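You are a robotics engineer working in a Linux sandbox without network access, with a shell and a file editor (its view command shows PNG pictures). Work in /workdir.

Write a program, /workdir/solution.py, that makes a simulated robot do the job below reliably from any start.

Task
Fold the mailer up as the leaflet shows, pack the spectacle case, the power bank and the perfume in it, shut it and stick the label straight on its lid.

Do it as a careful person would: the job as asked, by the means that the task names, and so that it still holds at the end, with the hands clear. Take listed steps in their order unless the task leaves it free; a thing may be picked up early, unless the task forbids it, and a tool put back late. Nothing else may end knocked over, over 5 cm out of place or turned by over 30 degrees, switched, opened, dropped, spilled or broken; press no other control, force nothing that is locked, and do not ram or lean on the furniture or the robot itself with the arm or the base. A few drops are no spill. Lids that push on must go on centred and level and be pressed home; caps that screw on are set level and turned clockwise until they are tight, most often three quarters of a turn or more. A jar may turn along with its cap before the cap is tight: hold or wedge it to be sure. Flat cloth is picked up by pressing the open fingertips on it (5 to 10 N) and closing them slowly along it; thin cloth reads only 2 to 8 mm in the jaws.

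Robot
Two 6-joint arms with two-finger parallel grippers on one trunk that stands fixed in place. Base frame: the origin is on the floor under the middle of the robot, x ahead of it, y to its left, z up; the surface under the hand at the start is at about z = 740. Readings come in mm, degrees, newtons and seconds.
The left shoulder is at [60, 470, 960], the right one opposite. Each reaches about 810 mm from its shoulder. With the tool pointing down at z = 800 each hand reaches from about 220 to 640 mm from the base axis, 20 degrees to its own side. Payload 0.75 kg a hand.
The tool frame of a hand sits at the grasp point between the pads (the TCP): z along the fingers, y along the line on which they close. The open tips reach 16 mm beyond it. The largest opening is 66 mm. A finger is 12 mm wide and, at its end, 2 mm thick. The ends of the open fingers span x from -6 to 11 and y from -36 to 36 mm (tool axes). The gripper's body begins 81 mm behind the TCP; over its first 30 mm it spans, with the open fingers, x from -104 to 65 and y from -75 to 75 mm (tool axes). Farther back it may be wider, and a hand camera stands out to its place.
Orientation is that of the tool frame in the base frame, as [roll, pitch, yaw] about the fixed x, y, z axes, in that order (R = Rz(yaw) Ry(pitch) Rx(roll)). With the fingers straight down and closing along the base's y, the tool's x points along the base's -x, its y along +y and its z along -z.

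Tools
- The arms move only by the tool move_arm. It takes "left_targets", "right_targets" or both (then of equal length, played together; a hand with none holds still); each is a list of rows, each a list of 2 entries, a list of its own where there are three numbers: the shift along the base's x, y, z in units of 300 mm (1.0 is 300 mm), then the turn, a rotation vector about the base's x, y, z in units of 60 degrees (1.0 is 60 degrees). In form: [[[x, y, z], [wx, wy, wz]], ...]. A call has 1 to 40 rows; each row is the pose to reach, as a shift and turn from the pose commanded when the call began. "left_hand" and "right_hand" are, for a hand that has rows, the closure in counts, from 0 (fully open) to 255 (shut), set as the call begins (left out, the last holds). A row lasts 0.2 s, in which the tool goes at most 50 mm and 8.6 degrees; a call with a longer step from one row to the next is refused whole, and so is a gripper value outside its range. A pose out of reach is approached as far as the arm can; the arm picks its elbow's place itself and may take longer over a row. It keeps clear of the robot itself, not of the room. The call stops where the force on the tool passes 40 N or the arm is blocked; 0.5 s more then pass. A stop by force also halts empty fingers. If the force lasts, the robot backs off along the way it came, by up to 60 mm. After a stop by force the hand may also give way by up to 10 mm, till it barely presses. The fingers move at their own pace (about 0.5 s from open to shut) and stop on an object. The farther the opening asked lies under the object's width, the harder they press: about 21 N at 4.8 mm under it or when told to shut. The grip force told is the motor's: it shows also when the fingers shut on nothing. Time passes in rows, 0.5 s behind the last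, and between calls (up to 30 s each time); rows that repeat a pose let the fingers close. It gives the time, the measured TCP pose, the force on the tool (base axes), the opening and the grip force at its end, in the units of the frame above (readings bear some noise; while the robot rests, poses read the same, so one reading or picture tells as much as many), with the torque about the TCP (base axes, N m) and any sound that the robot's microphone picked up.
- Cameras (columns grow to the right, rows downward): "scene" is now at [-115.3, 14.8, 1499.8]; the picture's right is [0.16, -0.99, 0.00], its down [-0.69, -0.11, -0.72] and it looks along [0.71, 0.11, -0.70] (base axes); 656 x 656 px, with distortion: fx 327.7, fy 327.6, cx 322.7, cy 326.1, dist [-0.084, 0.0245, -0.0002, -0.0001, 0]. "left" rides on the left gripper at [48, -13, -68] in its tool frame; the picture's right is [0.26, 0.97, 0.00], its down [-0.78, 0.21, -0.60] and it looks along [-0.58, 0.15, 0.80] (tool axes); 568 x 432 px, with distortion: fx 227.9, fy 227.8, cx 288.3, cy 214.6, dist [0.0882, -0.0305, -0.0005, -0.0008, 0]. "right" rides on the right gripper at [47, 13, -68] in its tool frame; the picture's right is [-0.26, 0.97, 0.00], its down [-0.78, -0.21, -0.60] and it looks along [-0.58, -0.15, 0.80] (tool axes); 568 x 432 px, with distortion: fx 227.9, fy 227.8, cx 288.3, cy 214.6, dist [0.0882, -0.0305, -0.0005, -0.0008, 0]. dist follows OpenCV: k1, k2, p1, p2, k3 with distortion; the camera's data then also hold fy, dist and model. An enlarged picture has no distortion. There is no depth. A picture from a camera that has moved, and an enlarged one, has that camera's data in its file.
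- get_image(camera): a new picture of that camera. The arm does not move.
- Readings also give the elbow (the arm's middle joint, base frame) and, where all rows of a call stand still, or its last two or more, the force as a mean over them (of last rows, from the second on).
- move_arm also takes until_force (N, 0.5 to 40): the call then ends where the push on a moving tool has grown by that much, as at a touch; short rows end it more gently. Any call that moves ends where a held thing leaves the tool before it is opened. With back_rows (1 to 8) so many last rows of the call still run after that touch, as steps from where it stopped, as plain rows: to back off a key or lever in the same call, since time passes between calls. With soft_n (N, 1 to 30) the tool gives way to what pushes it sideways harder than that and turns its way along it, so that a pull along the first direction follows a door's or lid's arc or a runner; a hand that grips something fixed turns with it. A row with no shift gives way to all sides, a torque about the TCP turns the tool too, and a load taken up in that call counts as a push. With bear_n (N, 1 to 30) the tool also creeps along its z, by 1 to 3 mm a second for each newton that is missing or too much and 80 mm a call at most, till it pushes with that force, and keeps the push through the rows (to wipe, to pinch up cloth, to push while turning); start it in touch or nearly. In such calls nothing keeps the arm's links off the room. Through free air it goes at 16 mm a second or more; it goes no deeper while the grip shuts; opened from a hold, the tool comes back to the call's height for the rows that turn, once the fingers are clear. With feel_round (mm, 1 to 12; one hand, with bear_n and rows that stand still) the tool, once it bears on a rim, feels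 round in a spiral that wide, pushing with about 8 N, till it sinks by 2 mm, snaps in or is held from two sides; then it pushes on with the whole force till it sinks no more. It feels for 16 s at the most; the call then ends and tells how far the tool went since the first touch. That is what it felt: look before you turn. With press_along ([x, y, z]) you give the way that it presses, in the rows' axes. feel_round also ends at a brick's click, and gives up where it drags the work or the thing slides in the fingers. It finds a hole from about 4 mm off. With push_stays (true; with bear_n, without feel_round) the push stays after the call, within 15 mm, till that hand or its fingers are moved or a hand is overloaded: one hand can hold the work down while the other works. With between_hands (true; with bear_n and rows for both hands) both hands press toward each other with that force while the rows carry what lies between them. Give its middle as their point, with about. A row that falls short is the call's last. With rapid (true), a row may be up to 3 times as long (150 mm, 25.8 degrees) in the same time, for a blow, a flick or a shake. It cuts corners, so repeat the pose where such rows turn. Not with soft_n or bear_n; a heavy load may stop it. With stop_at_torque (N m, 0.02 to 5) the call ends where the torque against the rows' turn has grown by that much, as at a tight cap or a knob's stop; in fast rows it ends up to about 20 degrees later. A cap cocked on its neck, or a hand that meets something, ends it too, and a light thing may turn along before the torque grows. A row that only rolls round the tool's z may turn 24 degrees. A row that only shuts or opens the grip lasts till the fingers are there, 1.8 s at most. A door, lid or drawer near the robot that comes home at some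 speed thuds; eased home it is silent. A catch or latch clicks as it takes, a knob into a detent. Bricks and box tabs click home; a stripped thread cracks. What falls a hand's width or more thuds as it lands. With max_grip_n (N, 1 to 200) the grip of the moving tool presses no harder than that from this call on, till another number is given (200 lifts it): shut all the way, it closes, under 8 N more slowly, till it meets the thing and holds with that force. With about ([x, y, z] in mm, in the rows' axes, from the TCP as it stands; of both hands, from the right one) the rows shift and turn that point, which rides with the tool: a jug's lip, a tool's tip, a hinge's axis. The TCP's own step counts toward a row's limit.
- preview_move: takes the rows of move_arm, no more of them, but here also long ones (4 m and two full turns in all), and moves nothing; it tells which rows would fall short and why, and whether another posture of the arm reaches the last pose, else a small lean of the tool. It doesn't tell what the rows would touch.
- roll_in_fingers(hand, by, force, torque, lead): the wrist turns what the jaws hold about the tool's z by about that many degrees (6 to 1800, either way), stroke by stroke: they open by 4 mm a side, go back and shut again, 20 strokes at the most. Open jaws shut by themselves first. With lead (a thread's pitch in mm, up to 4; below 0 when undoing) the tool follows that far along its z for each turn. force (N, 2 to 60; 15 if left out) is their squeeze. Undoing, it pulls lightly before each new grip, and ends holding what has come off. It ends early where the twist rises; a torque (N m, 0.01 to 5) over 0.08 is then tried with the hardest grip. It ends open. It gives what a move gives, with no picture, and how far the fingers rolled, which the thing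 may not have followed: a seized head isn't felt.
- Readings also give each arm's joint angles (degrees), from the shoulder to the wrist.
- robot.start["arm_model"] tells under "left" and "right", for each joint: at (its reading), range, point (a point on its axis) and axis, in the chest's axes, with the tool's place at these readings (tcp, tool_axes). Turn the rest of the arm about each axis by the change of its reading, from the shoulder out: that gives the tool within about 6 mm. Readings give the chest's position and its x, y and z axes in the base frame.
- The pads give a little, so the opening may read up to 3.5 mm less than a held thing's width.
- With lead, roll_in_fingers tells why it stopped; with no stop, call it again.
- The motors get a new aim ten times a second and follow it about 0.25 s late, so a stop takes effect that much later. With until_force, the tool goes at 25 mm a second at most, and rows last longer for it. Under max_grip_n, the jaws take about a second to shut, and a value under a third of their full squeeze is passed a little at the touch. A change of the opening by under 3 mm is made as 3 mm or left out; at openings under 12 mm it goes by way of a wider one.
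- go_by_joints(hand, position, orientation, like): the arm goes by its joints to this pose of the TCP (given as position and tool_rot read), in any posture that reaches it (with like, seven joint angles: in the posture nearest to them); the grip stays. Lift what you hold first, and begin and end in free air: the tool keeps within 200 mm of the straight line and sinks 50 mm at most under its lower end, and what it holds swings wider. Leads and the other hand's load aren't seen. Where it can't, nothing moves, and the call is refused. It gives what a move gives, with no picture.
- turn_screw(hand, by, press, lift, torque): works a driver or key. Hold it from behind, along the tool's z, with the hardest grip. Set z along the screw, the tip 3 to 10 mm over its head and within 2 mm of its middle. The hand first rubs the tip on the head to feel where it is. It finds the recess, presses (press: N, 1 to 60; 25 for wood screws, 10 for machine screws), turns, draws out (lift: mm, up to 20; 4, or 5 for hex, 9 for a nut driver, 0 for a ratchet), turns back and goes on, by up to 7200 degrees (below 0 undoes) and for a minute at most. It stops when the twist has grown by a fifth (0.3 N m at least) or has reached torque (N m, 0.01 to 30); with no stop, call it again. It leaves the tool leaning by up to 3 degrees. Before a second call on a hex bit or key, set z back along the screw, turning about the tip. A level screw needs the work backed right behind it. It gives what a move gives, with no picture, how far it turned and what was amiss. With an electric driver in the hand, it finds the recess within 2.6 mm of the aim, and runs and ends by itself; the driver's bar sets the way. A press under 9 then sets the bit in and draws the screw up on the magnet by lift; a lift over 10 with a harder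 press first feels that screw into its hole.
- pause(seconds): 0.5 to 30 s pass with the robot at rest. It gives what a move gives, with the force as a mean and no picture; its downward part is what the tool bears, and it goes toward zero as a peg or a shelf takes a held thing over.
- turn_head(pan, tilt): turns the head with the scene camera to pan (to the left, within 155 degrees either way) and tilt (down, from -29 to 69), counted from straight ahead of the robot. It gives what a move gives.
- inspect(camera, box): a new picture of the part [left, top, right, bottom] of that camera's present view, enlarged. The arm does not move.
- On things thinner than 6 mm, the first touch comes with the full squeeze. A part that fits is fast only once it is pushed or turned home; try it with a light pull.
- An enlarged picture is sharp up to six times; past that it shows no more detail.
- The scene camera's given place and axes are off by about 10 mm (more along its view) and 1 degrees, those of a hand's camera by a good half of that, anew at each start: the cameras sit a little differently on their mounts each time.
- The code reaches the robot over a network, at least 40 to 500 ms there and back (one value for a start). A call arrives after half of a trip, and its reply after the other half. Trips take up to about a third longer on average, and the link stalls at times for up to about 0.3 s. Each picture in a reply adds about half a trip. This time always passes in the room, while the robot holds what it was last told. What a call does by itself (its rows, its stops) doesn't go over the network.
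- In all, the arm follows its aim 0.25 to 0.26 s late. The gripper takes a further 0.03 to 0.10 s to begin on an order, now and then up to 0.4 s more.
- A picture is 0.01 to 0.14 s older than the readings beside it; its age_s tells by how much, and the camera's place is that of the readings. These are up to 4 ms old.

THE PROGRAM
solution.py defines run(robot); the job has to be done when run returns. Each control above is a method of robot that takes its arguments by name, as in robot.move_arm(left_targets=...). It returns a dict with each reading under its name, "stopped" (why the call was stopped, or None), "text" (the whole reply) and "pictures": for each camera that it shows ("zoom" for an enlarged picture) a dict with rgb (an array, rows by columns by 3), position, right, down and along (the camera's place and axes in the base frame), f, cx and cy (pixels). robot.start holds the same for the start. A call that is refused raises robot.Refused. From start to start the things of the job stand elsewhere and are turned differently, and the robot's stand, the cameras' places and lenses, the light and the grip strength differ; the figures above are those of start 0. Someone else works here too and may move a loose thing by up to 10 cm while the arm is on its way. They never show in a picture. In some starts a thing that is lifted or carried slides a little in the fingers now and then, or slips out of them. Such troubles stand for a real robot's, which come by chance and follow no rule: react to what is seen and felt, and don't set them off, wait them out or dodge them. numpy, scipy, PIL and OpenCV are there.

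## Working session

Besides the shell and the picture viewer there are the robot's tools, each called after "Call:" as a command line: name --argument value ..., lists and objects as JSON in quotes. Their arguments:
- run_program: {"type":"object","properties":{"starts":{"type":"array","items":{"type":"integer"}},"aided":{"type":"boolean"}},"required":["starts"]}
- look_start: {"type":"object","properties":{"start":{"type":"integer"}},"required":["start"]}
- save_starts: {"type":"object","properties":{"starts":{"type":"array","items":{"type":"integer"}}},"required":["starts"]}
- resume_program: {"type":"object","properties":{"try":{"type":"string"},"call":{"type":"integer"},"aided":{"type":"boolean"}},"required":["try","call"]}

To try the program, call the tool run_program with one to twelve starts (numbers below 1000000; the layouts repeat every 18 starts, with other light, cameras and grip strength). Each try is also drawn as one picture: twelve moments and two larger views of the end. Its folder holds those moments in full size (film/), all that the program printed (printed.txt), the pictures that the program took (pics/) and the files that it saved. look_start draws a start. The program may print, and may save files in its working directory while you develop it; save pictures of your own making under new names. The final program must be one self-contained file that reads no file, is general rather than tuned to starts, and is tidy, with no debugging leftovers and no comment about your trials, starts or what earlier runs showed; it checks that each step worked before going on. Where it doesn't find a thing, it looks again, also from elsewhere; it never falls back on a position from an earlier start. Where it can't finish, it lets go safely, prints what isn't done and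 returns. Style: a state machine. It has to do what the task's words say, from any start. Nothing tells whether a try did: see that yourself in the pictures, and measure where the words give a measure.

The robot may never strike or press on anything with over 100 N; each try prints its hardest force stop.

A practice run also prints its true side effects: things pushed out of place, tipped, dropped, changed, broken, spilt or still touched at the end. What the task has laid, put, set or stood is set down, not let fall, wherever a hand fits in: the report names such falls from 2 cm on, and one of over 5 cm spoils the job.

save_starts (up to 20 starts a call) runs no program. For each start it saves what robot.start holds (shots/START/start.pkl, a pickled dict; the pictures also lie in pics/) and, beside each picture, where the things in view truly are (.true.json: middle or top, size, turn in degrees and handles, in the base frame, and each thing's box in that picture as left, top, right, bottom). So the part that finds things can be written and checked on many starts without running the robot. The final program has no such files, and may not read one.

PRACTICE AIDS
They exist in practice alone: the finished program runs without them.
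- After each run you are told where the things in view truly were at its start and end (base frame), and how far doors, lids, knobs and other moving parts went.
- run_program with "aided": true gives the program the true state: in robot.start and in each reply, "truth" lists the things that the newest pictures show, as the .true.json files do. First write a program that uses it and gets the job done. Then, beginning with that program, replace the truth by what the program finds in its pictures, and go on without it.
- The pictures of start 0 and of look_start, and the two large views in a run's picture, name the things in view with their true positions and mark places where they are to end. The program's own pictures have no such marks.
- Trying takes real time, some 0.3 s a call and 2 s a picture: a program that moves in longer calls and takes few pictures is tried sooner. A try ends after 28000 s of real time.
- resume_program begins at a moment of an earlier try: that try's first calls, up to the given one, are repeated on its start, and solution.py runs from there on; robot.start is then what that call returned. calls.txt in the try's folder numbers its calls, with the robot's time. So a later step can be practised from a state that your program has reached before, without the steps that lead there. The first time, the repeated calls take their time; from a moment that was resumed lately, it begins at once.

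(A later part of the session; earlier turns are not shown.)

```bash
cd /workdir/dev && cut -c1-260 ../runs/073_start5/out.txt | tail -40; cat fold.py
```

```text
## 12 roll the left wall 377.9 bw=34? fw=90 lbe=83 lfe=87 liw=17 llw=9? low=45 lwt=30 lid=6? rbe=82 rfe=88
   pinched r [46.5 94.3 37.6] F [-2.2  5.5  1.5] g 2.0
   drawn r [32.6 94.9 27.2] F [ 2.9 -4.1  9.1] g 2.0
   r112 l [-14.5 104.8  99.2] F [-3.2  0.8  1.2] g 65.8
   drawn r [25.3 95.4 14.1] F [ 2.9 -3.2 20.6] g 2.0
   r97 l [-16.9  72.2  94.4] F [-2.5  2.8  2.1] g 65.6
   r84 l [-15.2  55.1  80.7] F [-2.8  1.9  3.2] g 65.8
   r72 l [-15.4  74.9  69.2] F [ 1.8 -2.4  5. ] g 66.0
   r61 l [-15.2  71.9  62.4] F [-0.9 -2.3 16.9] g 66.0
   r76 l [-16.7  73.8  70.8] F [ 0.3 -0.5 -2.1] g 66.0
   r80 l [-14.3  56.4  75.4] F [-0.6  1.5 -2.1] g 66.0
   roll l [-11.3  77.   47.1] F [-0.   1.6 -0.6] g 51.3
   roll l [-7.5 81.4 37.1] F [-4.2  4.   3.7] g 41.5
   roll l [-7.8 86.1 28.6] F [-1.7  3.9  4.4] g 30.4
   roll l [-6.7 91.5 25. ] F [-4.1  5.4 11.2] g 19.7
   squeezed 0 l [-6.7 97.  25.7] F [ 2.  -0.2 -0.9] g 8.3 bw=85 fw=89 lbe=90 lfe=87? liw=110 llw=9? low=90 lwt=70 lid=6? rbe=89 rfe=88 [390.  12. -18.] t 0
   L8,0,200 1 l [-6.4 95.7 25.5] F [ 3.3 -0.1  2. ] g 10.5 bw=85 fw=89 lbe=90 lfe=87? liw=114 llw=9? low=90 lwt=64 lid=6? rbe=89 rfe=88 [390.  12. -18.] t 0
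   L0,0,200 2 l [-7.  96.5 25. ] F [-5.8  6.   7.3] g 8.3 bw=85 fw=89 lbe=90 lfe=87? liw=109 llw=9? low=90 lwt=72 lid=6? rbe=89 rfe=88 [389.  12. -18.] t 0
   L-9,0,200 3 l [-6.5 96.9 26.1] F [-6.7  8.9  6.8] g 9.9 bw=85 fw=89 lbe=90 lfe=87? liw=103 llw=9? low=90 lwt=77 lid=6? rbe=89 rfe=88 [389.  12. -18.] t 0
   L0,0,200 4 l [-6.6 96.7 24.9] F [ 4.4 -0.6 -0.9] g 8.3 bw=85 fw=89 lbe=90 lfe=87? liw=111 llw=9? low=90 lwt=69 lid=6? rbe=89 rfe=88 [389.  12. -18.] t 0
   L0,14,200 5 l [-6.6 96.5 24.5] F [ 2.  -0.1 22.1] g 8.3 bw=85 fw=89 lbe=90 lfe=87? liw=111 llw=9? low=90 lwt=69 lid=6? rbe=89 rfe=88 [389.  12. -18.] t 0
   L0,27,200 6 l [-6.8 96.3 23.7] F [ 9.3 -2.9 25.3] g 8.3 bw=85 fw=89 lbe=90 lfe=87? liw=106 llw=9? low=90 lwt=74 lid=6? rbe=89 rfe=88 [389.  12. -18.] t 0
   L0,0,200 7 l [-6.1 96.6 25.2] F [-0.8  3.  -0.9] g 8.3 bw=85 fw=89 lbe=90 lfe=87? liw=106 llw=9? low=90 lwt=74 lid=6? rbe=89 rfe=88 [390.  12. -18.] t 0
   L0,0,12 8 l [-5.9 96.3 25.4] F [-3.   4.9 -1.9] g 8.7 bw=85 fw=89 lbe=90 lfe=87? liw=107 llw=9? low=90 lwt=74 lid=6? rbe=89 rfe=88 [390.  12. -18.] t 0
   L0,14,12 9 l [-6.2 96.1 22.8] F [ 4.7  0.3 15.6] g 8.7 bw=85 fw=89 lbe=90 lfe=87? liw=104 llw=9? low=90 lwt=76 lid=6? rbe=89 rfe=88 [390.  11. -18.] t 0
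   L0,22,12 10 l [-7.4 96.3 20.2] F [ 8.9 -4.  18. ] g 8.8 bw=85 fw=89 lbe=90 lfe=87? liw=103 llw=9? low=90 lwt=77 lid=6? rbe=89 rfe=88 [390.  11. -18.] t 0
   L0,0,200 11 l [-9.  96.3 20.9] F [-0.9  1.8 -3.1] g 8.3 bw=85 fw=89 lbe=90 lfe=87? liw=103 llw=9? low=90 lwt=78 lid=6? rbe=89 rfe=88 [389.  12. -17.] t 0
END roll the left wall bw=85 fw=89 lbe=90 lfe=87? liw=103 llw=9? low=90 lwt=78 lid=6? rbe=89 rfe=88
real 173 robot 440.6 calls 284


# ---------------------------------------------------------------- folding

def curve(table):
    """The function that joins the points of a table by straight lines."""
    return lambda x: np.interp(x, list(table), list(table.values()))


def arc(start, end, step=8.0):
    return np.linspace(start, end, int(abs(end - start) / step) + 2)


class Crease:
    """A point on a crease, with the way out along the unfolded panel, that panel's inner normal and the crease's length."""

    def __init__(self, origin, out, length, up=UP):
        self.origin, self.out, self.length, self.up = vec(*origin), vec(*out), length, vec(*up)

    def turn(self, angle):
        return rot(np.cross(self.out, self.up) * angle)

    def point(self, angle, radius, behind=0.0):
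        """A point of the folded panel, or this far behind its middle plane."""
        return self.origin + self.turn(angle) @ (self.out * radius - self.up * behind)

    def carry(self, angle, point):
        return self.origin + (point - self.origin) @ self.turn(angle).T

    def polar(self, point):
        """The angle and the radius at which a point lies."""
        out, up = (point - self.origin) @ self.out, (point - self.origin) @ self.up
        return vec(np.degrees(np.arctan2(up, out)), np.hypot(out, up))

    def force(self, angle, radius, inward=0.0):
        """The force that folds the panel on, together with one toward the crease."""
        return self.turn(angle) @ (self.up * self.length * (0.5 + angle / 140) / radius - self.out * inward)

    def fork(self, lean, side=1):
        """Tool axes for an open gripper whose working finger is the outer one; its tip leans toward the crease."""
        return self.turn(-lean) @ axes(-self.up, self.out * side)


def back(y):
    return Crease((59, y, CARD / 2), (1, 0, 0), 190)


def front(y):
    return Crease((-59, y, CARD / 2), (-1, 0, 0), 190)


def flank(x):
    return Crease((x, 98, CARD / 2), (0, 1, 0), 120)


INNER = FINGER * [1, -1, 1]     # the tip of the other finger
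PAD = vec(0, 0, 6)


class Folder(Setup):
    """Folds the blank up."""

    def __init__(self, robot):
        super().__init__(robot)
        self.left, self.right = self.hands = [Hand(self, name) for name in HANDS]
        self.holding = dict.fromkeys(HANDS)     # the part of the mailer that each hand has hold of

    def drag(self, goal):
        """Slides the mailer to a place with a hand on each side flap."""
        rig, start = self.rig, self.box
        R, spot = leaning(-60, 12), vec(40, 140, CARD + 2)

        def both(point, force=0.0, **options):
            rig.move({hand.name: [hand.pose(point, R)] for hand in self.hands},
                     push=dict.fromkeys(HANDS, -force * UP), **options)

        rig.move({hand.name: rig.by_joints(hand.name, hand.pose(spot + vec(0, 30, 90), R)) for hand in self.hands},
                 grip=dict.fromkeys(HANDS, SHUT))
        both(spot + UP * 6)
        both(spot, 6, step=4)
        by = vec(*(goal.origin - start.origin)[:2], goal.angle - start.angle)
        paths = {name: [] for name in HANDS}
        for share in np.linspace(0.25, 1, 4):
            self.box = start.changed(by * [share, min(1, 2 * share), share])
            for hand in self.hands:
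                paths[hand.name].append(hand.pose(spot, R))
        rig.move(paths, step=10, push={name: -7 * UP + 5 * unit(paths[name][-1][0] - self.arms[name].aim[0])
                                       for name in HANDS})
        both(spot, 4)
        both(spot + UP * 6, step=6)
        both(spot + vec(0, 50, 100))

    def clear(self, *hands):
        """Takes hands out of the scene camera's way."""
        self.rig.move({hand.name: self.rig.by_joints(hand.name, pose_at(vec(self.box.origin[0] - 20, SIDE[hand.name] * 300, 900),
                                                                        Rz(SIDE[hand.name] * -90) @ Ry(-20) @ DOWN @ Rz(SIDE[hand.name] * -90)))
                       for hand in hands or self.hands})

    def pry(self, hand, crease, radius, pinch, height, slant=0.0, side=1):
        """Raises a flat panel by pressing a fingertip against its edge, whose normal is turned by slant. Gives the
        height to which the edge came along."""
        normal, finger = Rz(slant) @ crease.out, FINGER * [1, side, 1]

        def stop(t, out=1.0, up=0.0):
            point = crease.point(t, radius) + crease.turn(t) @ normal * out
            return point + UP * (level - CARD / 2 + up), Rz(slant) @ crease.fork(15 - 0.2 * t, side)

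        def outside():
            point = hand.where(finger) + UP * (CARD / 2 - level)
            t = crease.polar(point)[0]
            return (point - crease.point(t, radius)) @ crease.turn(t) @ normal

        level, log = 0.5, []
        hand.travel(stop(0, 7, 70), stop(0, 7, 8), offset=finger, grip=OPEN)
        hand.settle(finger)
        hand.go(stop(0, 7), offset=finger, push=-4 * UP, step=4)
        level, edge = hand.where(finger)[2], outside()
        log.append((level, edge))
        for force in (4, 7, 10, 13):
            hand.go(stop(0, 0), offset=finger, push=-force * normal - (3 + force / 6) * UP, step=3, braced=0.75)
            edge, before = outside(), edge
            log.append((hand.where(finger)[2], edge))
            if force > 4 and edge < 3.5 and before - edge < 0.8:
                break
        level, reached = min(level, hand.where(finger)[2]), 0.0
        for lift in (0, 2, 5, 10, *range(14, height + 30, 4)):
            t = np.degrees(np.arcsin(min(lift, reached + 10) / radius))
            lifting = (crease.force(t, radius) + UP * (1.5 + 0.5 * max(0, lift - reached - 10))) * min(1, lift / 6)
            hand.go(stop(t, edge), offset=finger, step=9, braced=0.85, push=lifting - crease.turn(t) @ normal * pinch)
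            log.append((hand.where(finger)[2], outside()))
            if outside() < edge - 10:
                break
            reached = hand.where(finger)[2] - level
            if reached > height:
                break
        say('   pry', ' '.join(f'{z:.1f}/{o:.1f}' for z, o in log))
        self.mark('pried', hand, finger)
        hand.go(stop(t, 3), stop(t * 0.6, 14), offset=finger, step=12, braced=0.7)
        return reached

    def sweep(self, hand, crease, end, radius, tool, side=1, inward=4.0, run_up=12.0):
        """Slips a fingertip under a panel that has been pried up, and folds the panel on. The fingertip's radius and
        the tool's axes go by the angle."""
        finger, level = FINGER * [1, side, 1], 0.0

        def stop(t, out=0.0, up=0.0):
            point = crease.point(t, radius(t) + out, min(3, t / 5))
            return (*point[:2], max(point[2], level) + up), tool(t)

        hand.travel(stop(0, run_up, 20), stop(0, run_up, 6), offset=finger, grip=OPEN)
        hand.go(stop(0, run_up, -1), offset=finger, push=-4 * UP, step=4)
        level = hand.where(finger)[2] + 2.4
        hand.go(stop(0, run_up), offset=finger)
        hand.settle(finger)
        say('   level', level - 2.4, hand.where(finger))
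        level += 0.8
        hand.go(stop(0), offset=finger, step=8, push=UP)
        self.mark('under', hand, finger)
        hand.go(*map(stop, arc(0, end)), offset=finger, step=radius(end) / 7, rest=1, braced=0.7,
                push=[crease.force(t, radius(t), np.interp(t, (25, 50), (inward, 0))) for t in arc(0, end)])
        self.mark('swept', hand, finger)
        return stop

    # The back wall

    def lift_lid(self):
        self.right.hold(100, 55, leaning(-70, 40, 165), force=20)
        self.pry(self.left, Crease((122, 110, CARD / 2), (1, 0, 0), 173), 100.6, 10, 40, 20, side=-1)
        self.right.let_go(40)
        self.mark('lid', self.left, INNER)

    def raise_back_wall(self):
        hand, crease = self.left, back(102)
        turn, pitch, lean = curve({15: 20, 50: 0}), curve({35: 40, 110: 10}), curve({5: 8, 45: 37})
        self.right.hold(-30, -5, leaning(-82, 40, 165), force=16)
        stop = self.sweep(hand, crease, 120, curve({0: 146, 32: 133, 75: 103}),
                          lambda t: Rz(turn(t)) @ Ry(pitch(t)) @ leaning(-90, lean(t), 180), -1, 0, 24)
        hand.go(*map(stop, arc(120, 40, 14)[1:]), offset=INNER, step=30, braced=0.7)
        self.rig.shift(hand.name, self.box.way(15, 70, 5))
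        self.right.let_go()

    # The front wall

    def wall_grip(self):
        """The stop at which a hand pinches the upright front wall."""
        return front(43).point(90, 22), leaning(-90, 24, 180)

    def hold_base(self):
        if self.holding["right"] != "base":
            self.right.hold(40, 50, leaning(-96, 31, -135), force=20)
            self.holding["right"] = "base"

    def lift_front_wall(self):
        self.hold_base()
        self.pry(self.left, front(-25), 62.5, 12, 30, side=-1)

    def raise_front_wall(self):
        hand, crease = self.left, front(22)
        R = crease.turn(-20) @ leaning(-90, 15)
        self.hold_base()
        stop = self.sweep(hand, crease, 140, curve({0: 57, 30: 52, 64: 48, 140: 48, 170: 52}), lambda t: R, -1)
        for t, force in ((152, 12), (160, 17), (163, 20), (165, 23), (166, 26)):
            hand.go(stop(t), offset=INNER, step=5, push=-force * UP, rest=1)
            self.mark('pressed', hand, INNER)
            if np.linalg.norm(hand.arm.force) > 31:
                break
        hand.go(*map(stop, arc(160, 75, 16)), offset=INNER, step=14, braced=0.7)
        hand.rise(130)
        self.right.let_go(130)
        self.holding["right"] = None

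    def take_front_wall(self, hand):
        """Pinches the front wall and presses it down; if the other hand had it, that one lets go."""
        if self.holding[hand.name] == "front":
            return
        point, R = self.wall_grip()
        hand.travel((point - R[:, 2] * 70, R), (point, R), grip=30)
        hand.settle()
        self.rig.grip(hand.name, SHUT)
        hand.go((point, R), push=-14 * UP)
        for other in self.hands:
            if self.holding[other.name] == "front":
                self.leave_front_wall(other)
        self.holding[hand.name] = "front"

    def leave_front_wall(self, hand):
        point, R = self.wall_grip()
        hand.go((point, R))
        hand.go((point, R), grip=24, rest=1)
        hand.go((point + vec(0, 10, 60), R), (point + vec(0, 40, 130), R))
        self.holding[hand.name] = None

    # The ears

    def fold_front_ear(self, hand):
        """Leads the ear round with the inner finger and squeezes it against the wall."""
        crease, R = Crease((-59, 95, 30), (0, 1, 0), 57, up=(1, 0, 0)), leaning(-90, 24)
        start = crease.point(-65, 42)
        hand.travel((start + UP * 70, R), (start, R), offset=FINGER, grip=OPEN)
        hand.go(*[(crease.point(t, 37), R) for t in arc(-60, 140, 16)], offset=FINGER, step=12)
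        self.mark('led', hand, FINGER)
        hand.go(((-55, 64, 30), R), grip=15, rest=2, step=8)
        self.mark('squeezed', hand)
        hand.go(*[(crease.point(t, 37), R) for t in arc(140, 60, 20)], (crease.point(60, 37) + UP * 70, R), offset=FINGER,
                grip=OPEN, step=16)
        hand.go(((-20, 180, 120), R))

    def fold_back_ear(self, hand, rest):
        """Sweeps the ear up and over with the outer finger, following the wall as it gives."""
        wall, radius = curve({0: rest, 40: rest + 5, 90: rest, 170: rest - 8}), curve({0: 47, 40: 42, 90: 36, 170: 38})

        def crease(t):
            return Crease(back(95).point(wall(t), 26), (0, 1, 0), 57, up=back(0).turn(wall(t)) @ UP)

        def stop(t, by=(0, 0, 0)):
            return crease(t).point(t, radius(t), 4) + by, Ry(-14) @ flank(0).fork(curve({0: 22, 90: 10, 170: 18})(t))

        hand.travel(stop(0, (0, 20, 80)), stop(0, (0, 20, -2)), offset=FINGER, grip=OPEN)
        hand.go(stop(0, (0, 0, -2)), offset=FINGER, step=10)
        self.mark('under', hand, FINGER)
        hand.go(*map(stop, arc(0, 162, 12)), offset=FINGER, step=9, rest=1, push=[crease(t).force(t, 40) for t in arc(0, 162, 12)])
        self.mark('over', hand, FINGER)
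        hand.go(*map(stop, arc(162, 70, 20)), stop(70, (0, 10, 70)), offset=FINGER, step=16)
        hand.go(stop(70, (-20, 100, 70)), offset=FINGER)

    # The side walls

    def carry(self, hand, stop, goal, force=14.0):
        """Slides the mailer to a place by the hand that pinches it."""
        hand.go(stop, push=-2 * UP)
        self.box = goal
        hand.go(stop, step=18, turn=5, push=-2 * UP)
        hand.go(stop, push=-force * UP)

    def raise_side(self, hand, holder, held, tilted, pitch):
        """While the holder tilts the mailer, gets the outer finger under the side flap; then curls the flap up and over."""
        def stop(y, z, lean=34):
            return (-10, y, z), Ry(-np.interp(y, (120, 200), (pitch, 0))) @ flank(0).fork(lean)

        holder.go(tilted, step=12)
        hand.travel(stop(243, 70, 28), stop(240, 4), offset=FINGER, grip=OPEN)
        hand.settle(FINGER)
        hand.go(stop(222, 4), stop(214, 11), offset=FINGER, step=7)
        self.mark('under', hand, FINGER)
        holder.go(held, step=10, turn=4)
        holder.go(held, push=-14 * UP)
        self.mark('down', hand, FINGER)
        way = [(200, 36), (182, 64), (152, 90), (118, 102), (85, 99), (66, 86), (58, 66)]
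        push = [(0, -1.5, 1), (0, -1.5, 1), (0, -1.5, 0), (0, -2, 0), (0, -2, -1), (0, -1.5, -2), (0, 0, -3)]
        hand.go(*[stop(*point) for point in way], offset=FINGER, step=11, push=push, braced=0.7)
        self.mark('curled', hand, FINGER)
        hand.go(*[stop(*point) for point in way[-2:1:-1]], stop(165, 150), offset=FINGER, step=22, braced=0.7)

    def ear_grip(self, wall):
        return back(95).point(wall, 10, -36), Ry(-np.interp(wall, (30, 86), (-18, 27))) @ flank(0).fork(0, -1)

    def take_back_ear(self, hand, rest):
        point, R = self.ear_grip(rest)
        hand.travel((point - R[:, 2] * 90, R), (point, R), offset=PAD, grip=30)
        hand.settle(PAD)
        self.rig.grip(hand.name, SHUT)
        self.mark('pinched', hand, PAD)

    def draw_back_wall(self, hand, start, end):
        """Draws the back wall up by its ear; once it is upright, the fingertips press on the base."""
        forward, down = curve({0: 1, 15: 2, 50: 0}), curve({35: 3, 55: 8, 80: 9, 86: 18})
        hand.go(*map(self.ear_grip, arc(start, end)), offset=PAD, step=6,
                push=[(-forward(t - start), 0, -down(t)) for t in arc(start, end)])
        self.mark('drawn', hand, PAD)

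    def leave_back_ear(self, hand):
        point, R = self.ear_grip(86)
        hand.go((point + UP * 3, R), offset=PAD)
        hand.go((point + UP * 3, R), offset=PAD, grip=24, rest=1)
        hand.go((point - R[:, 2] * 70, R), (point - R[:, 2] * 90 + vec(0, 50, 30), R), offset=PAD)

    def roll_grip(self, lean=0, pitch=22):
        return (-8, 94.5, 25), Ry(-pitch) @ flank(0).fork(lean)

    def roll_side(self, hand, raise_wall):
        """Rolls the inner wall over with the far finger while the near one backs the outer wall, and squeezes."""
        def stop(y, z, lean):
            return (-10, y, z), Ry(-22) @ flank(0).fork(lean)

        hand.travel(stop(172, 150, 36), stop(170, 92, 36), offset=INNER, grip=OPEN)
        hand.go(stop(135, 97, 38), stop(112, 101, 40), offset=INNER, step=11, push=(0, -1.5, 0), braced=0.7)
        self.mark('r112', hand, INNER)
        raise_wall()
        for y, z, push in ((80, 97, (0, -2, -1)), (62, 84, (0, -1.5, -2)), (84, 72, (0, -1, -4)), (84, 61, (0, -1, -12)),
                           (80, 76, (0, -1, -3)), (62, 80, (0, -1.5, -2))):
            hand.go(stop(y, z, 42), offset=INNER, step=11, push=push, braced=0.7)
            self.mark(f'r{z}', hand, INNER)
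        for near, far in (((100, 43), (54, 64)), ((100, 35), (58, 45)), ((100, 28), (69, 30)), ((100, 22), (82, 21))):
            across = vec(*near) - far
            hand.go(stop(*(vec(*near) + far) / 2, np.degrees(np.arctan2(-across[1], across[0]))),
                    grip=np.linalg.norm(across), step=10, push=-3 * UP, braced=0.7)
            self.mark('roll', hand)
        hand.go(self.roll_grip(), grip=SHUT, rest=3)
        self.mark('squeezed', hand)

    def take_roll(self, hand):
        if self.holding[hand.name] != "roll":
            point, R = self.roll_grip()
            hand.travel((point - R[:, 2] * 80 + vec(0, 50, 10), R), (point - R[:, 2] * 65, R), (point, R), grip=36)
            hand.settle()
            self.rig.grip(hand.name, SHUT)
            hand.go((point, R), push=-8 * UP)
            self.holding[hand.name] = "roll"

    def leave_roll(self, hand):
        point, R = self.roll_grip()
        hand.go((point, R))
        hand.go((point, R), grip=30, rest=1)
        hand.go((point - R[:, 2] * 65, R), (point - R[:, 2] * 80 + vec(0, 50, 10), R))
        self.holding[hand.name] = None

    def latch(self, hand, heard):
        """Rocks the pinched roll: leaning out lifts the tabs over the base, leaning in sinks them into their slots."""
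        for lean in (8, 0, -9, 11, 0, -12):
            hand.go(self.roll_grip(lean), rest=2, turn=3)
            self.mark(f'lean{lean}', hand)
            if self.rig.clicks >= heard + 2:
                hand.go(self.roll_grip(), turn=3, push=-8 * UP)
                self.holding[hand.name] = "roll"
                return
        raise Trouble(f"the {hand.name} wall's tabs do not click")
```

```bash
cd /workdir/dev && cat core.py hand.py model.py
```

```text
"""Folds the mailer, packs it, shuts it and labels it."""
import re
from collections import Counter, namedtuple
from contextlib import suppress
from functools import partial
from itertools import product, takewhile

import cv2
import numpy as np
from scipy.ndimage import map_coordinates
from scipy.optimize import least_squares
from scipy.spatial.transform import Rotation

HANDS = ("left", "right")
SIDE = {"left": 1, "right": -1}
OTHER = {"left": "right", "right": "left"}
TABLE = 740.0
UP = np.array([0.0, 0.0, 1.0])
DOWN = np.diag([-1.0, 1.0, -1.0])
OPEN, SHUT = 66.0, 0.0
TRIES = 3


class Trouble(Exception):
    """A step did not work."""


class Halt(Trouble):
    """A move was stopped or fell short."""


def require(condition, complaint):
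    if not condition:
        raise Trouble(complaint)


# ---------------------------------------------------------------- geometry

def vec(*values):
    return np.array(values, float)


def unit(v):
    v = np.asarray(v, float)
    return v / np.linalg.norm(v)


def rot(v):
    """Rotation matrix of a rotation vector in degrees."""
    return cv2.Rodrigues(np.radians(np.asarray(v, float)))[0]


def rotvec(R):
    return np.degrees(Rotation.from_matrix(R).as_rotvec())


def Rx(a):
    c, s = np.cos(np.radians(a)), np.sin(np.radians(a))
    return np.array([[1, 0, 0], [0, c, -s], [0, s, c]])


def Ry(a):
    c, s = np.cos(np.radians(a)), np.sin(np.radians(a))
    return np.array([[c, 0, s], [0, 1, 0], [-s, 0, c]])


def Rz(a):
    c, s = np.cos(np.radians(a)), np.sin(np.radians(a))
    return np.array([[c, -s, 0], [s, c, 0], [0, 0, 1]])


def wrap(a, period=360.0):
    return (a + period / 2) % period - period / 2


def leaning(heading, lean, roll=0.0):
    """Tool axes with the fingers leaning from straight down toward a heading; at roll 0 the jaws are level."""
    return Rz(heading) @ Ry(-lean) @ DOWN @ Rz(roll)


def axes(along, closing):
    """Tool axes from the way that the fingers point and the way of the tool's y."""
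    z = unit(along)
    y = unit(closing - z * (closing @ z))
    return np.column_stack([np.cross(y, z), y, z])


# ---------------------------------------------------------------- arms

UPPER_ARM, FOREARM, HAND_LENGTH = vec(59.55, 0, 300), 300.0, 199.75
JOINT_RANGE = np.array([[-175, 175], [-104, 70], [2, 178], [-175, 175], [-105, 126], [-175, 175]], float)
JOINT_LAG = vec(0.1, 0.7, 0.4, 0.2, 0.2, 0.22)       # degrees by which a moving joint trails its command
JOINT_GIVE = vec(0.8, 0.215, 0.27, 0.5, 0.27, 1.0)   # degrees by which it gives for each N m
TIP = vec(0, 0, 16)
Row = namedtuple("Row", "aim q way push command")


def shoulder(hand):
    return vec(60, 470 * SIDE[hand], 960)


def links(hand, q):
    """Elbow, wrist, TCP and tool axes of the ideal arm."""
    s = -SIDE[hand]
    upper = Rz(s * q[0]) @ Ry(q[1])
    fore = upper @ Ry(q[2])
    tool = fore @ Rz(s * q[3]) @ Ry(q[4]) @ Rz(s * q[5])
    elbow = shoulder(hand) + upper @ UPPER_ARM
    wrist = elbow + fore[:, 2] * FOREARM
    return elbow, wrist, wrist + tool[:, 2] * HAND_LENGTH, tool


def solve_joints(hand, p, R, like=None):
    """Joint angles of the ideal arm for a TCP pose, or None where it is too far."""
    s = -SIDE[hand]
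    w = p - R[:, 2] * HAND_LENGTH - shoulder(hand)
    out, far, upper = np.hypot(w[0], w[1]), np.linalg.norm(w), np.linalg.norm(UPPER_ARM)
    if not 60 < far < upper + FOREARM:
        return None
    lift = np.arctan2(out, w[2]) - np.arccos((upper ** 2 + far ** 2 - FOREARM ** 2) / (2 * upper * far))
    fore = np.degrees(np.arctan2(out - upper * np.sin(lift), w[2] - upper * np.cos(lift)))
    turn = np.degrees(np.arctan2(w[1], w[0]))
    pitch = np.degrees(lift - np.arctan2(UPPER_ARM[0], UPPER_ARM[2]))
    M = (Rz(turn) @ Ry(fore)).T @ R
    a, b, c = np.degrees([np.arctan2(M[1, 2], M[0, 2]), np.arccos(np.clip(M[2, 2], -1, 1)),
                          np.arctan2(M[2, 1], -M[2, 0])])
    both = [wrap(vec(s * turn, pitch, fore - pitch, s * (a + flip), b * (1 - flip / 90), s * (c + flip)))
            for flip in (0, 180)]
    return both[0] if like is None else min(both, key=lambda q: np.abs(q - like).sum())


def joint_loads(hand, q, push):
    """Torques (N m) about the joints from the arm's weight, and those that make the fingertips exert a force."""
    elbow, wrist, p, R = links(hand, q)
    s, root = -SIDE[hand], shoulder(hand)
    base = Rz(s * q[0])
    axis = np.array([s * UP, base[:, 1], base[:, 1], s * unit(wrist - elbow),
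                     (base @ Ry(q[1] + q[2]) @ Rz(s * q[3]))[:, 1], s * R[:, 2]])
    origin = np.array([root, root, elbow, wrist, wrist, wrist])
    masses = ((0.8, root + 0.7 * (elbow - root), 2), (0.75, elbow + 0.55 * (wrist - elbow), 3),
              (0.75, wrist + R @ vec(-8, 0, 95), 6))
    weight = sum(-9.81e-3 * kg * np.cross(axis, at - origin)[:, 2] * (np.arange(6) < joints) for kg, at, joints in masses)
    return weight, np.cross(axis, p + R @ TIP - origin) @ push / 1000


class Arm:
    """One arm's readings, its commanded pose and the errors that lie between its readings and the truth."""

    def __init__(self, hand):
        self.hand = hand
        self.errors = np.zeros(17)      # joint zeros (6), shoulder shift (3) and tilt (2), camera shift (3) and turn (3)
        self.way = np.zeros(6)          # the way that each joint went last, -1 to 1
        self.sag = vec(0, 0.17, 0.17, 0.7, 0.6, 0)      # degrees by which a joint sinks for each N m of weight
        self.trim = np.zeros(3)
        self.push = np.zeros(3)         # the force that the fingertips are told to exert
        self.opening = OPEN
        self.read = self.q = self.force = self.gap = self.commanded = self.aim = self.aim_q = None

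    def take(self, reply):
        R = Rotation.from_euler("xyz", reply[self.hand + "_tool_rot"], degrees=True).as_matrix()
        self.read = np.array(reply[self.hand + "_position"], float), R
        told = np.delete(np.array(reply[self.hand + "_joint angles"], float), 2)
        exact = solve_joints(self.hand, *self.read, like=told)
        self.q = exact if exact is not None and np.abs(exact - told).max() < 0.4 else told
        self.force = np.array(reply[self.hand + "_force"], float)
        self.gap = reply[self.hand + "_finger_gap"]

    def pose(self, q=None, errors=None):
        """The true TCP pose at these readings."""
        e = self.errors if errors is None else errors
        p, R = links(self.hand, (self.q if q is None else q) + e[:6])[2:]
        tilt, root = rot([e[9], e[10], 0]), shoulder(self.hand)
        return root + e[6:9] + tilt @ (p - root), tilt @ R

    def point(self, offset=TIP):
        p, R = self.pose()
        return p + R @ offset

    def readings_for(self, p, R, like=None):
        """The joint readings at which the TCP truly has this pose, or None."""
        e, root = self.errors, shoulder(self.hand)
        tilt = rot([e[9], e[10], 0])
        q = solve_joints(self.hand, root + tilt.T @ (p - e[6:9] - root), tilt.T @ R, like)
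        return None if q is None else q - e[:6]

    def command_for(self, q, way, push):
        """The pose to command so that the joints come to these readings."""
        weight, load = joint_loads(self.hand, q, push)
        return links(self.hand, q + way * JOINT_LAG - weight * self.sag + load * JOINT_GIVE)[2:]

    def row(self):
        return Row(self.aim, self.aim_q, self.way, self.push, self.commanded)

    def row_after(self, last, aim, push):
        q = self.readings_for(aim[0] + self.trim, aim[1], last.q)
        if q is None or np.abs(q - last.q).max() > 60 or (np.abs(q - JOINT_RANGE.mean(1)) > np.ptp(JOINT_RANGE, axis=1) / 2 - 2).any():
            raise Trouble(f"the {self.hand} hand does not reach")
        strain = joint_loads(self.hand, q, push - last.push)[1] * JOINT_GIVE
        way = np.clip(last.way + (q - last.q + strain) / 0.25, -1, 1)
        return Row(aim, q, way, push, self.command_for(q, way, push))

    def start_over(self):
        """Aims at where the tool is, as the robot does after a stop."""
        self.commanded, self.aim, self.aim_q = self.read, self.pose(), self.q
        self.way, self.trim, self.push = np.zeros(6), np.zeros(3), np.zeros(3)

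    def learn_sag(self):
        """After a move through free air, learns from where the shoulder and the elbow came to rest."""
        weight = joint_loads(self.hand, self.q, np.zeros(3))[0]
        for joint in (1, 2):
            if abs(self.way[joint]) == 1 and weight[joint] > 2:
                self.sag[joint] += 0.3 * np.clip((self.q - self.aim_q)[joint] / weight[joint], -0.2, 0.2)

    def room(self, p, R):
        """How many degrees the joints keep from their ends and from a straight wrist or elbow."""
        q = self.readings_for(p, R)
        if q is None:
            return -99.0
        return min((q - JOINT_RANGE[:, 0]).min(), (JOINT_RANGE[:, 1] - q).min(), q[4] - 8, q[2] - 18, 168 - q[2])


def span(a, b, step, turn):
    """How many steps of these sizes lie between two poses."""
    return max(np.linalg.norm(b[0] - a[0]) / step, np.linalg.norm(rotvec(b[1] @ a[1].T)) / turn)


def between(a, b, t, pivot=np.zeros(3)):
    """A pose between two, with a point of the tool on a straight line."""
    return pose_at((a[0] + a[1] @ pivot) * (1 - t) + (b[0] + b[1] @ pivot) * t, rot(rotvec(b[1] @ a[1].T) * t) @ a[1], pivot)


def pose_at(point, R, offset=TIP):
    """The TCP pose that puts a point of the tool at a place."""
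    return np.asarray(point, float) - R @ offset, R


def raised(pose, height):
    return vec(*pose[0][:2], max(pose[0][2], height)), pose[1]


class Rig:
    """The robot, moved in true poses."""

    def __init__(self, robot):
        self.robot = robot
        self.arms = {hand: Arm(hand) for hand in HANDS}
        self.scene_error = np.zeros(6)
        self.scene = None
        self.clicks = 0
        self.reply = self.take(robot.start)

    def take(self, reply):
        for arm in self.arms.values():
            arm.take(reply)
        self.clicks += sum(line.count("click") for line in reply["text"].splitlines() if line.startswith("heard"))
        self.reply = reply
        return reply

    def jump(self, hand, pose):
        """Goes to a pose through free air by the joints, after which the commanded pose is known."""
        arm = self.arms[hand]
        q = arm.readings_for(*pose)
        p, R = arm.command_for(q, np.zeros(6), np.zeros(3))
        angles = Rotation.from_matrix(R).as_euler("xyz", degrees=True)
        self.take(self.robot.go_by_joints(hand=hand, position=p.tolist(), orientation=angles.tolist(),
                                          like=np.insert(q, 2, 0).tolist()))
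        arm.commanded, arm.aim, arm.aim_q = (p, R), pose, q
        arm.trim, arm.push, arm.way = np.zeros(3), np.zeros(3), np.zeros(6)

    @staticmethod
    def cut(last, row):
        """A row as so many that none is too long for the robot."""
        parts = int(max(span(last[hand].command, row[hand].command, 48, 8.3) for hand in row)) + 1
        return [{hand: row[hand]._replace(command=between(last[hand].command, row[hand].command, n / parts)) for hand in row}
                for n in range(1, parts + 1)]

    def rows_for(self, paths, pushes, step, turn, pivot):
        """Cuts the paths into rows; a row gives for each hand the aim, its readings, way and push, and the command."""
        rows = [{hand: self.arms[hand].row() for hand in paths}]
        for k in range(max(len(path) for path in paths.values())):
            start = rows[-1]
            goals = {hand: path[min(k, len(path) - 1)] for hand, path in paths.items()}
            push = {hand: pushes[hand][min(k, len(pushes[hand]) - 1)] for hand in paths}
            count = int(np.ceil(max(max(span(start[hand].aim, goal, step, turn), 1,
                                        np.linalg.norm(push[hand] - start[hand].push) / 3)
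                                    for hand, goal in goals.items())))
            for t in np.arange(1, count + 1) / count:
                last = rows[-1]
                rows += self.cut(last, {hand: self.arms[hand].row_after(last[hand], between(start[hand].aim, goal, t, pivot),
                                                                        start[hand].push * (1 - t) + push[hand] * t)
                                        for hand, goal in goals.items()})
        return rows[1:]

    def move(self, paths, step=40.0, turn=7.0, rest=0, grip=None, push=None, pivot=TIP, **options):
        """Moves hands along lists of true poses; push gives the force that a hand is to exert, or one for each pose."""
        pushes = {hand: np.atleast_2d((push or {}).get(hand, np.zeros(3))) for hand in paths}
        rows = self.rows_for(paths, pushes, step, turn, pivot)
        for hand, gap in (grip or {}).items():
            self.arms[hand].opening = gap
        self.play(rows + rows[-1:] * rest, **options)

    def play(self, rows, carrying=False, **options):
        """Sends rows to the robot. Card that springs out of the fingers ends a call; unless a thing is being carried,
        the rows then go on."""
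        while rows:
            count = sum(1 for _ in takewhile(lambda row: all(span(self.arms[hand].commanded, row[hand].command, 1e4, 160) < 1
                                                             for hand in row), rows[:40]))
            call, done, rows = dict(options), rows[:count], rows[count:]
            for hand in done[0]:
                p0, R0 = self.arms[hand].commanded
                call[hand + "_targets"] = [[((p - p0) / 300).tolist(), (rotvec(R @ R0.T) / 60).tolist()]
                                           for p, R in (row[hand].command for row in done)]
                call[hand + "_hand"] = round(255 * (1 - self.arms[hand].opening / OPEN))
            reply = self.take(self.robot.move_arm(**call))
            for hand, row in done[-1].items():
                arm = self.arms[hand]
                arm.aim, arm.aim_q, arm.way, arm.push, arm.commanded = row
            stop = reply["stopped"] or ("a hand fell short of its way" if "out of reach" in reply["text"] else None)
            if stop and "left the tool" in stop and not carrying:
                rows = self.resumed(done[min(count, int(re.search(r"\d+", stop)[0])) - 1:] + rows)
            elif stop:
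                for arm in self.arms.values():
                    arm.start_over()
                raise Halt(stop)

    def resumed(self, rows):
        """The rows that lead both hands from where a stop left them back to these rows."""
        rows = [{hand: row.get(hand, arm.row()) for hand, arm in self.arms.items()} for row in rows]
        for arm in self.arms.values():
            arm.commanded = arm.read
        return self.cut({hand: arm.row() for hand, arm in self.arms.items()}, rows[0]) + rows

    def by_joints(self, hand, pose, start=None):
        """Poses on the way to a pose on which all joints turn evenly."""
        arm = self.arms[hand]
        first, last = arm.aim_q if start is None else arm.readings_for(*start), arm.readings_for(*pose)
        require(first is not None and last is not None, f"the {hand} hand does not reach")
        count = int(np.abs(last - first).max() / 12) + 1
        return [arm.pose(first + (last - first) * t) for t in np.arange(1, count + 1) / count]

    def over(self, hand, pose, height):
        """Poses on the way by the joints to a pose or above it, all at this height or higher."""
        return [raised(stop, height) for stop in self.by_joints(hand, raised(pose, height))]

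    def go(self, hand, *poses, **options):
        for name in ("grip", "push"):
            if name in options:
                options[name] = {hand: options[name]}
        self.move({hand: list(poses)}, **options)

    def shift(self, hand, by, **options):
        p, R = self.arms[hand].aim
        self.go(hand, (p + by, R), **options)

    def grip(self, hand, opening, rest=2, **options):
        self.go(hand, self.arms[hand].aim, grip=opening, rest=rest, **options)

    def miss(self, hand, offset=TIP):
        """By how much a point of the tool falls short of its aim."""
        arm = self.arms[hand]
        return arm.aim[0] + arm.aim[1] @ offset - arm.point(offset)

    def settle(self, hand, offset=TIP, within=0.8, tries=3):
        """Trims the command in free air till the point is at its aim."""
        arm = self.arms[hand]
        for _ in range(tries):
            miss = self.miss(hand, offset)
            if np.linalg.norm(miss) < within:
                break
            arm.trim = np.clip(arm.trim + 0.6 * miss, -6, 6)
            self.go(hand, arm.aim, rest=1)

    def look(self, camera, at=None, half=None):
        """A picture of a camera; with a point and a half width, an enlarged one of what lies round that point."""
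        if at is None:
            view = View(self.robot.get_image(camera=camera)["pictures"][camera])
        else:
            middle = self.scene.project(at)
            size = half * self.scene.focal[0] / ((at - self.scene.pose[0]) @ self.scene.pose[1][:, 2])
            box = np.clip(np.r_[middle - size, middle + size], 0, self.scene.rgb.shape[0]).astype(int)
            view = View(self.robot.inspect(camera=camera, box=box.tolist())["pictures"]["zoom"])
        if camera == "scene":
            view.pose = moved(view.told, self.scene_error)
            if at is None:
                self.scene = view
        else:
            arm = self.arms[camera]
            p, R = arm.read
            view.hand, view.q, view.gap = camera, arm.q, arm.gap
            view.mount = R.T @ (view.told[0] - p), R.T @ view.told[1]
            view.pose = hand_camera(arm, view.q, view.mount)
        return view


# ---------------------------------------------------------------- a hand at the mailer

FINGER = vec(0, 34, 16)     # the tip of the open gripper's working finger


class Hand:
    """A hand at work on the mailer. It is told everything in the mailer's axes, as if it were the left hand."""

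    def __init__(self, job, name):
        self.job, self.name, self.rig, self.arm = job, name, job.rig, job.rig.arms[name]
        self.mirror = MIRROR[name]

    def pose(self, point, R, offset=TIP):
        m, box = self.mirror, self.job.box
        return pose_at(box.at(m * point), box.R @ (m[:, None] * R * m), m * offset)

    def where(self, offset=TIP):
        return self.mirror * self.job.box.local(self.arm.point(self.mirror * offset))

    def miss(self):
        return self.mirror * (self.rig.miss(self.name) @ self.job.box.R)

    def go(self, *stops, offset=TIP, push=(0, 0, 0), braced=0.0, grip=None, **options):
        """Leads a point of the tool through stops, each a place and the tool's axes. With braced, the other hand
        pushes back with that share of the level push."""
        paths = {self.name: [self.pose(*stop, offset) for stop in stops]}
        pushes = {self.name: self.job.box.way(self.mirror * np.atleast_2d(push))}
        if braced:
            other = self.rig.arms[OTHER[self.name]]
            paths[other.hand] = [other.aim]
            pushes[other.hand] = pushes[self.name] * vec(-braced, -braced, 0) + UP * other.push[2]
        self.rig.move(paths, pivot=self.mirror * offset, push=pushes, grip=None if grip is None else {self.name: grip},
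                      **options)

    def travel(self, *stops, offset=TIP, **options):
        """Goes by the joints to the first stop and straight on through the others."""
        poses = [self.pose(*stop, offset) for stop in stops]
        self.rig.go(self.name, *self.rig.by_joints(self.name, poses[0]), *poses[1:], **options)

    def settle(self, offset=TIP):
        self.rig.settle(self.name, self.mirror * offset)

    def rise(self, height, **options):
        self.arm.trim = np.zeros(3)
        self.rig.shift(self.name, UP * max(0.0, TABLE + height - self.arm.aim[0][2]), **options)

    def hold(self, x, y, R, z=CARD + 1, force=12.0, grip=SHUT):
        """Presses the fingertips on the card."""
        self.travel(((x, y, z + 80), R), ((x, y, z + 7), R), grip=grip)
        self.go(((x, y, z), R), step=4)
        self.go(((x, y, z), R), push=(0, 0, -force))

    def let_go(self, height=90.0):
        self.rig.shift(self.name, UP * 6, step=6)
        self.rise(height)


# ---------------------------------------------------------------- the mailer's panels

# Each panel of the left half: its parent, the flat way from its crease outward, the crease's distance that way, and its
# flat outline. Panels whose outline begins on the middle line span both halves.
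PANELS = {
    "base": (None, (0, 0), 0, [(-59, 0), (-59, 98), (59, 98), (59, 0)]),
    "front": ("base", (-1, 0), 59, [(-121.5, 0), (-121.5, 95), (-59, 95), (-59, 0)]),
    "back": ("base", (1, 0), 59, [(59, 0), (59, 95), (122, 95), (122, 0)]),
    "lid": ("back", (1, 0), 122, [(122, 0), (122, 86.5), (238.5, 86.5), (238.5, 0)]),
    "tuck": ("lid", (1, 0), 238.5, [(238.5, 0), (238.5, 82), (274, 82), (288, 76), (295, 61), (295, 0)]),
    "front ear": ("front", (0, 1), 95, [(-119.6, 95), (-118, 124), (-104, 148), (-66.5, 148), (-62.3, 144), (-62.3, 95)]),
    "back ear": ("back", (0, 1), 95, [(62.3, 95), (62.3, 144), (66.5, 148), (104, 148), (118, 124), (119.6, 95)]),
    "outer": ("base", (0, 1), 98, [(-60.3, 98), (-60.3, 161), (60.3, 161), (60.3, 98)]),
    "top": ("outer", (0, 1), 161, [(-56, 161), (-56, 168), (56, 168), (56, 161)]),
    "inner": ("top", (0, 1), 168, [(-56, 168), (-53, 226), (53, 226), (56, 168)]),
    "wing": ("lid", (0, 1), 86.5, [(126, 86.5), (128, 99), (137, 112.7), (161, 132), (174.5, 140), (211.5, 140), (231, 87.5)]),
}
MIRROR = {"left": vec(1, 1, 1), "right": vec(1, -1, 1)}


def folded(panel, angles, points):
    """Where flat points (x, y, z) of a panel of the left half lie with the creases at these angles."""
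    points = np.asarray(points, float)
    while panel != "base":
        parent, (x, y), distance, _ = PANELS[panel]
        crease = vec(x * distance, y * distance, CARD / 2)
        points = crease + (points - crease) @ rot(vec(y, -x, 0) * angles.get(panel, 0.0)).T
        panel = parent
    return points
```

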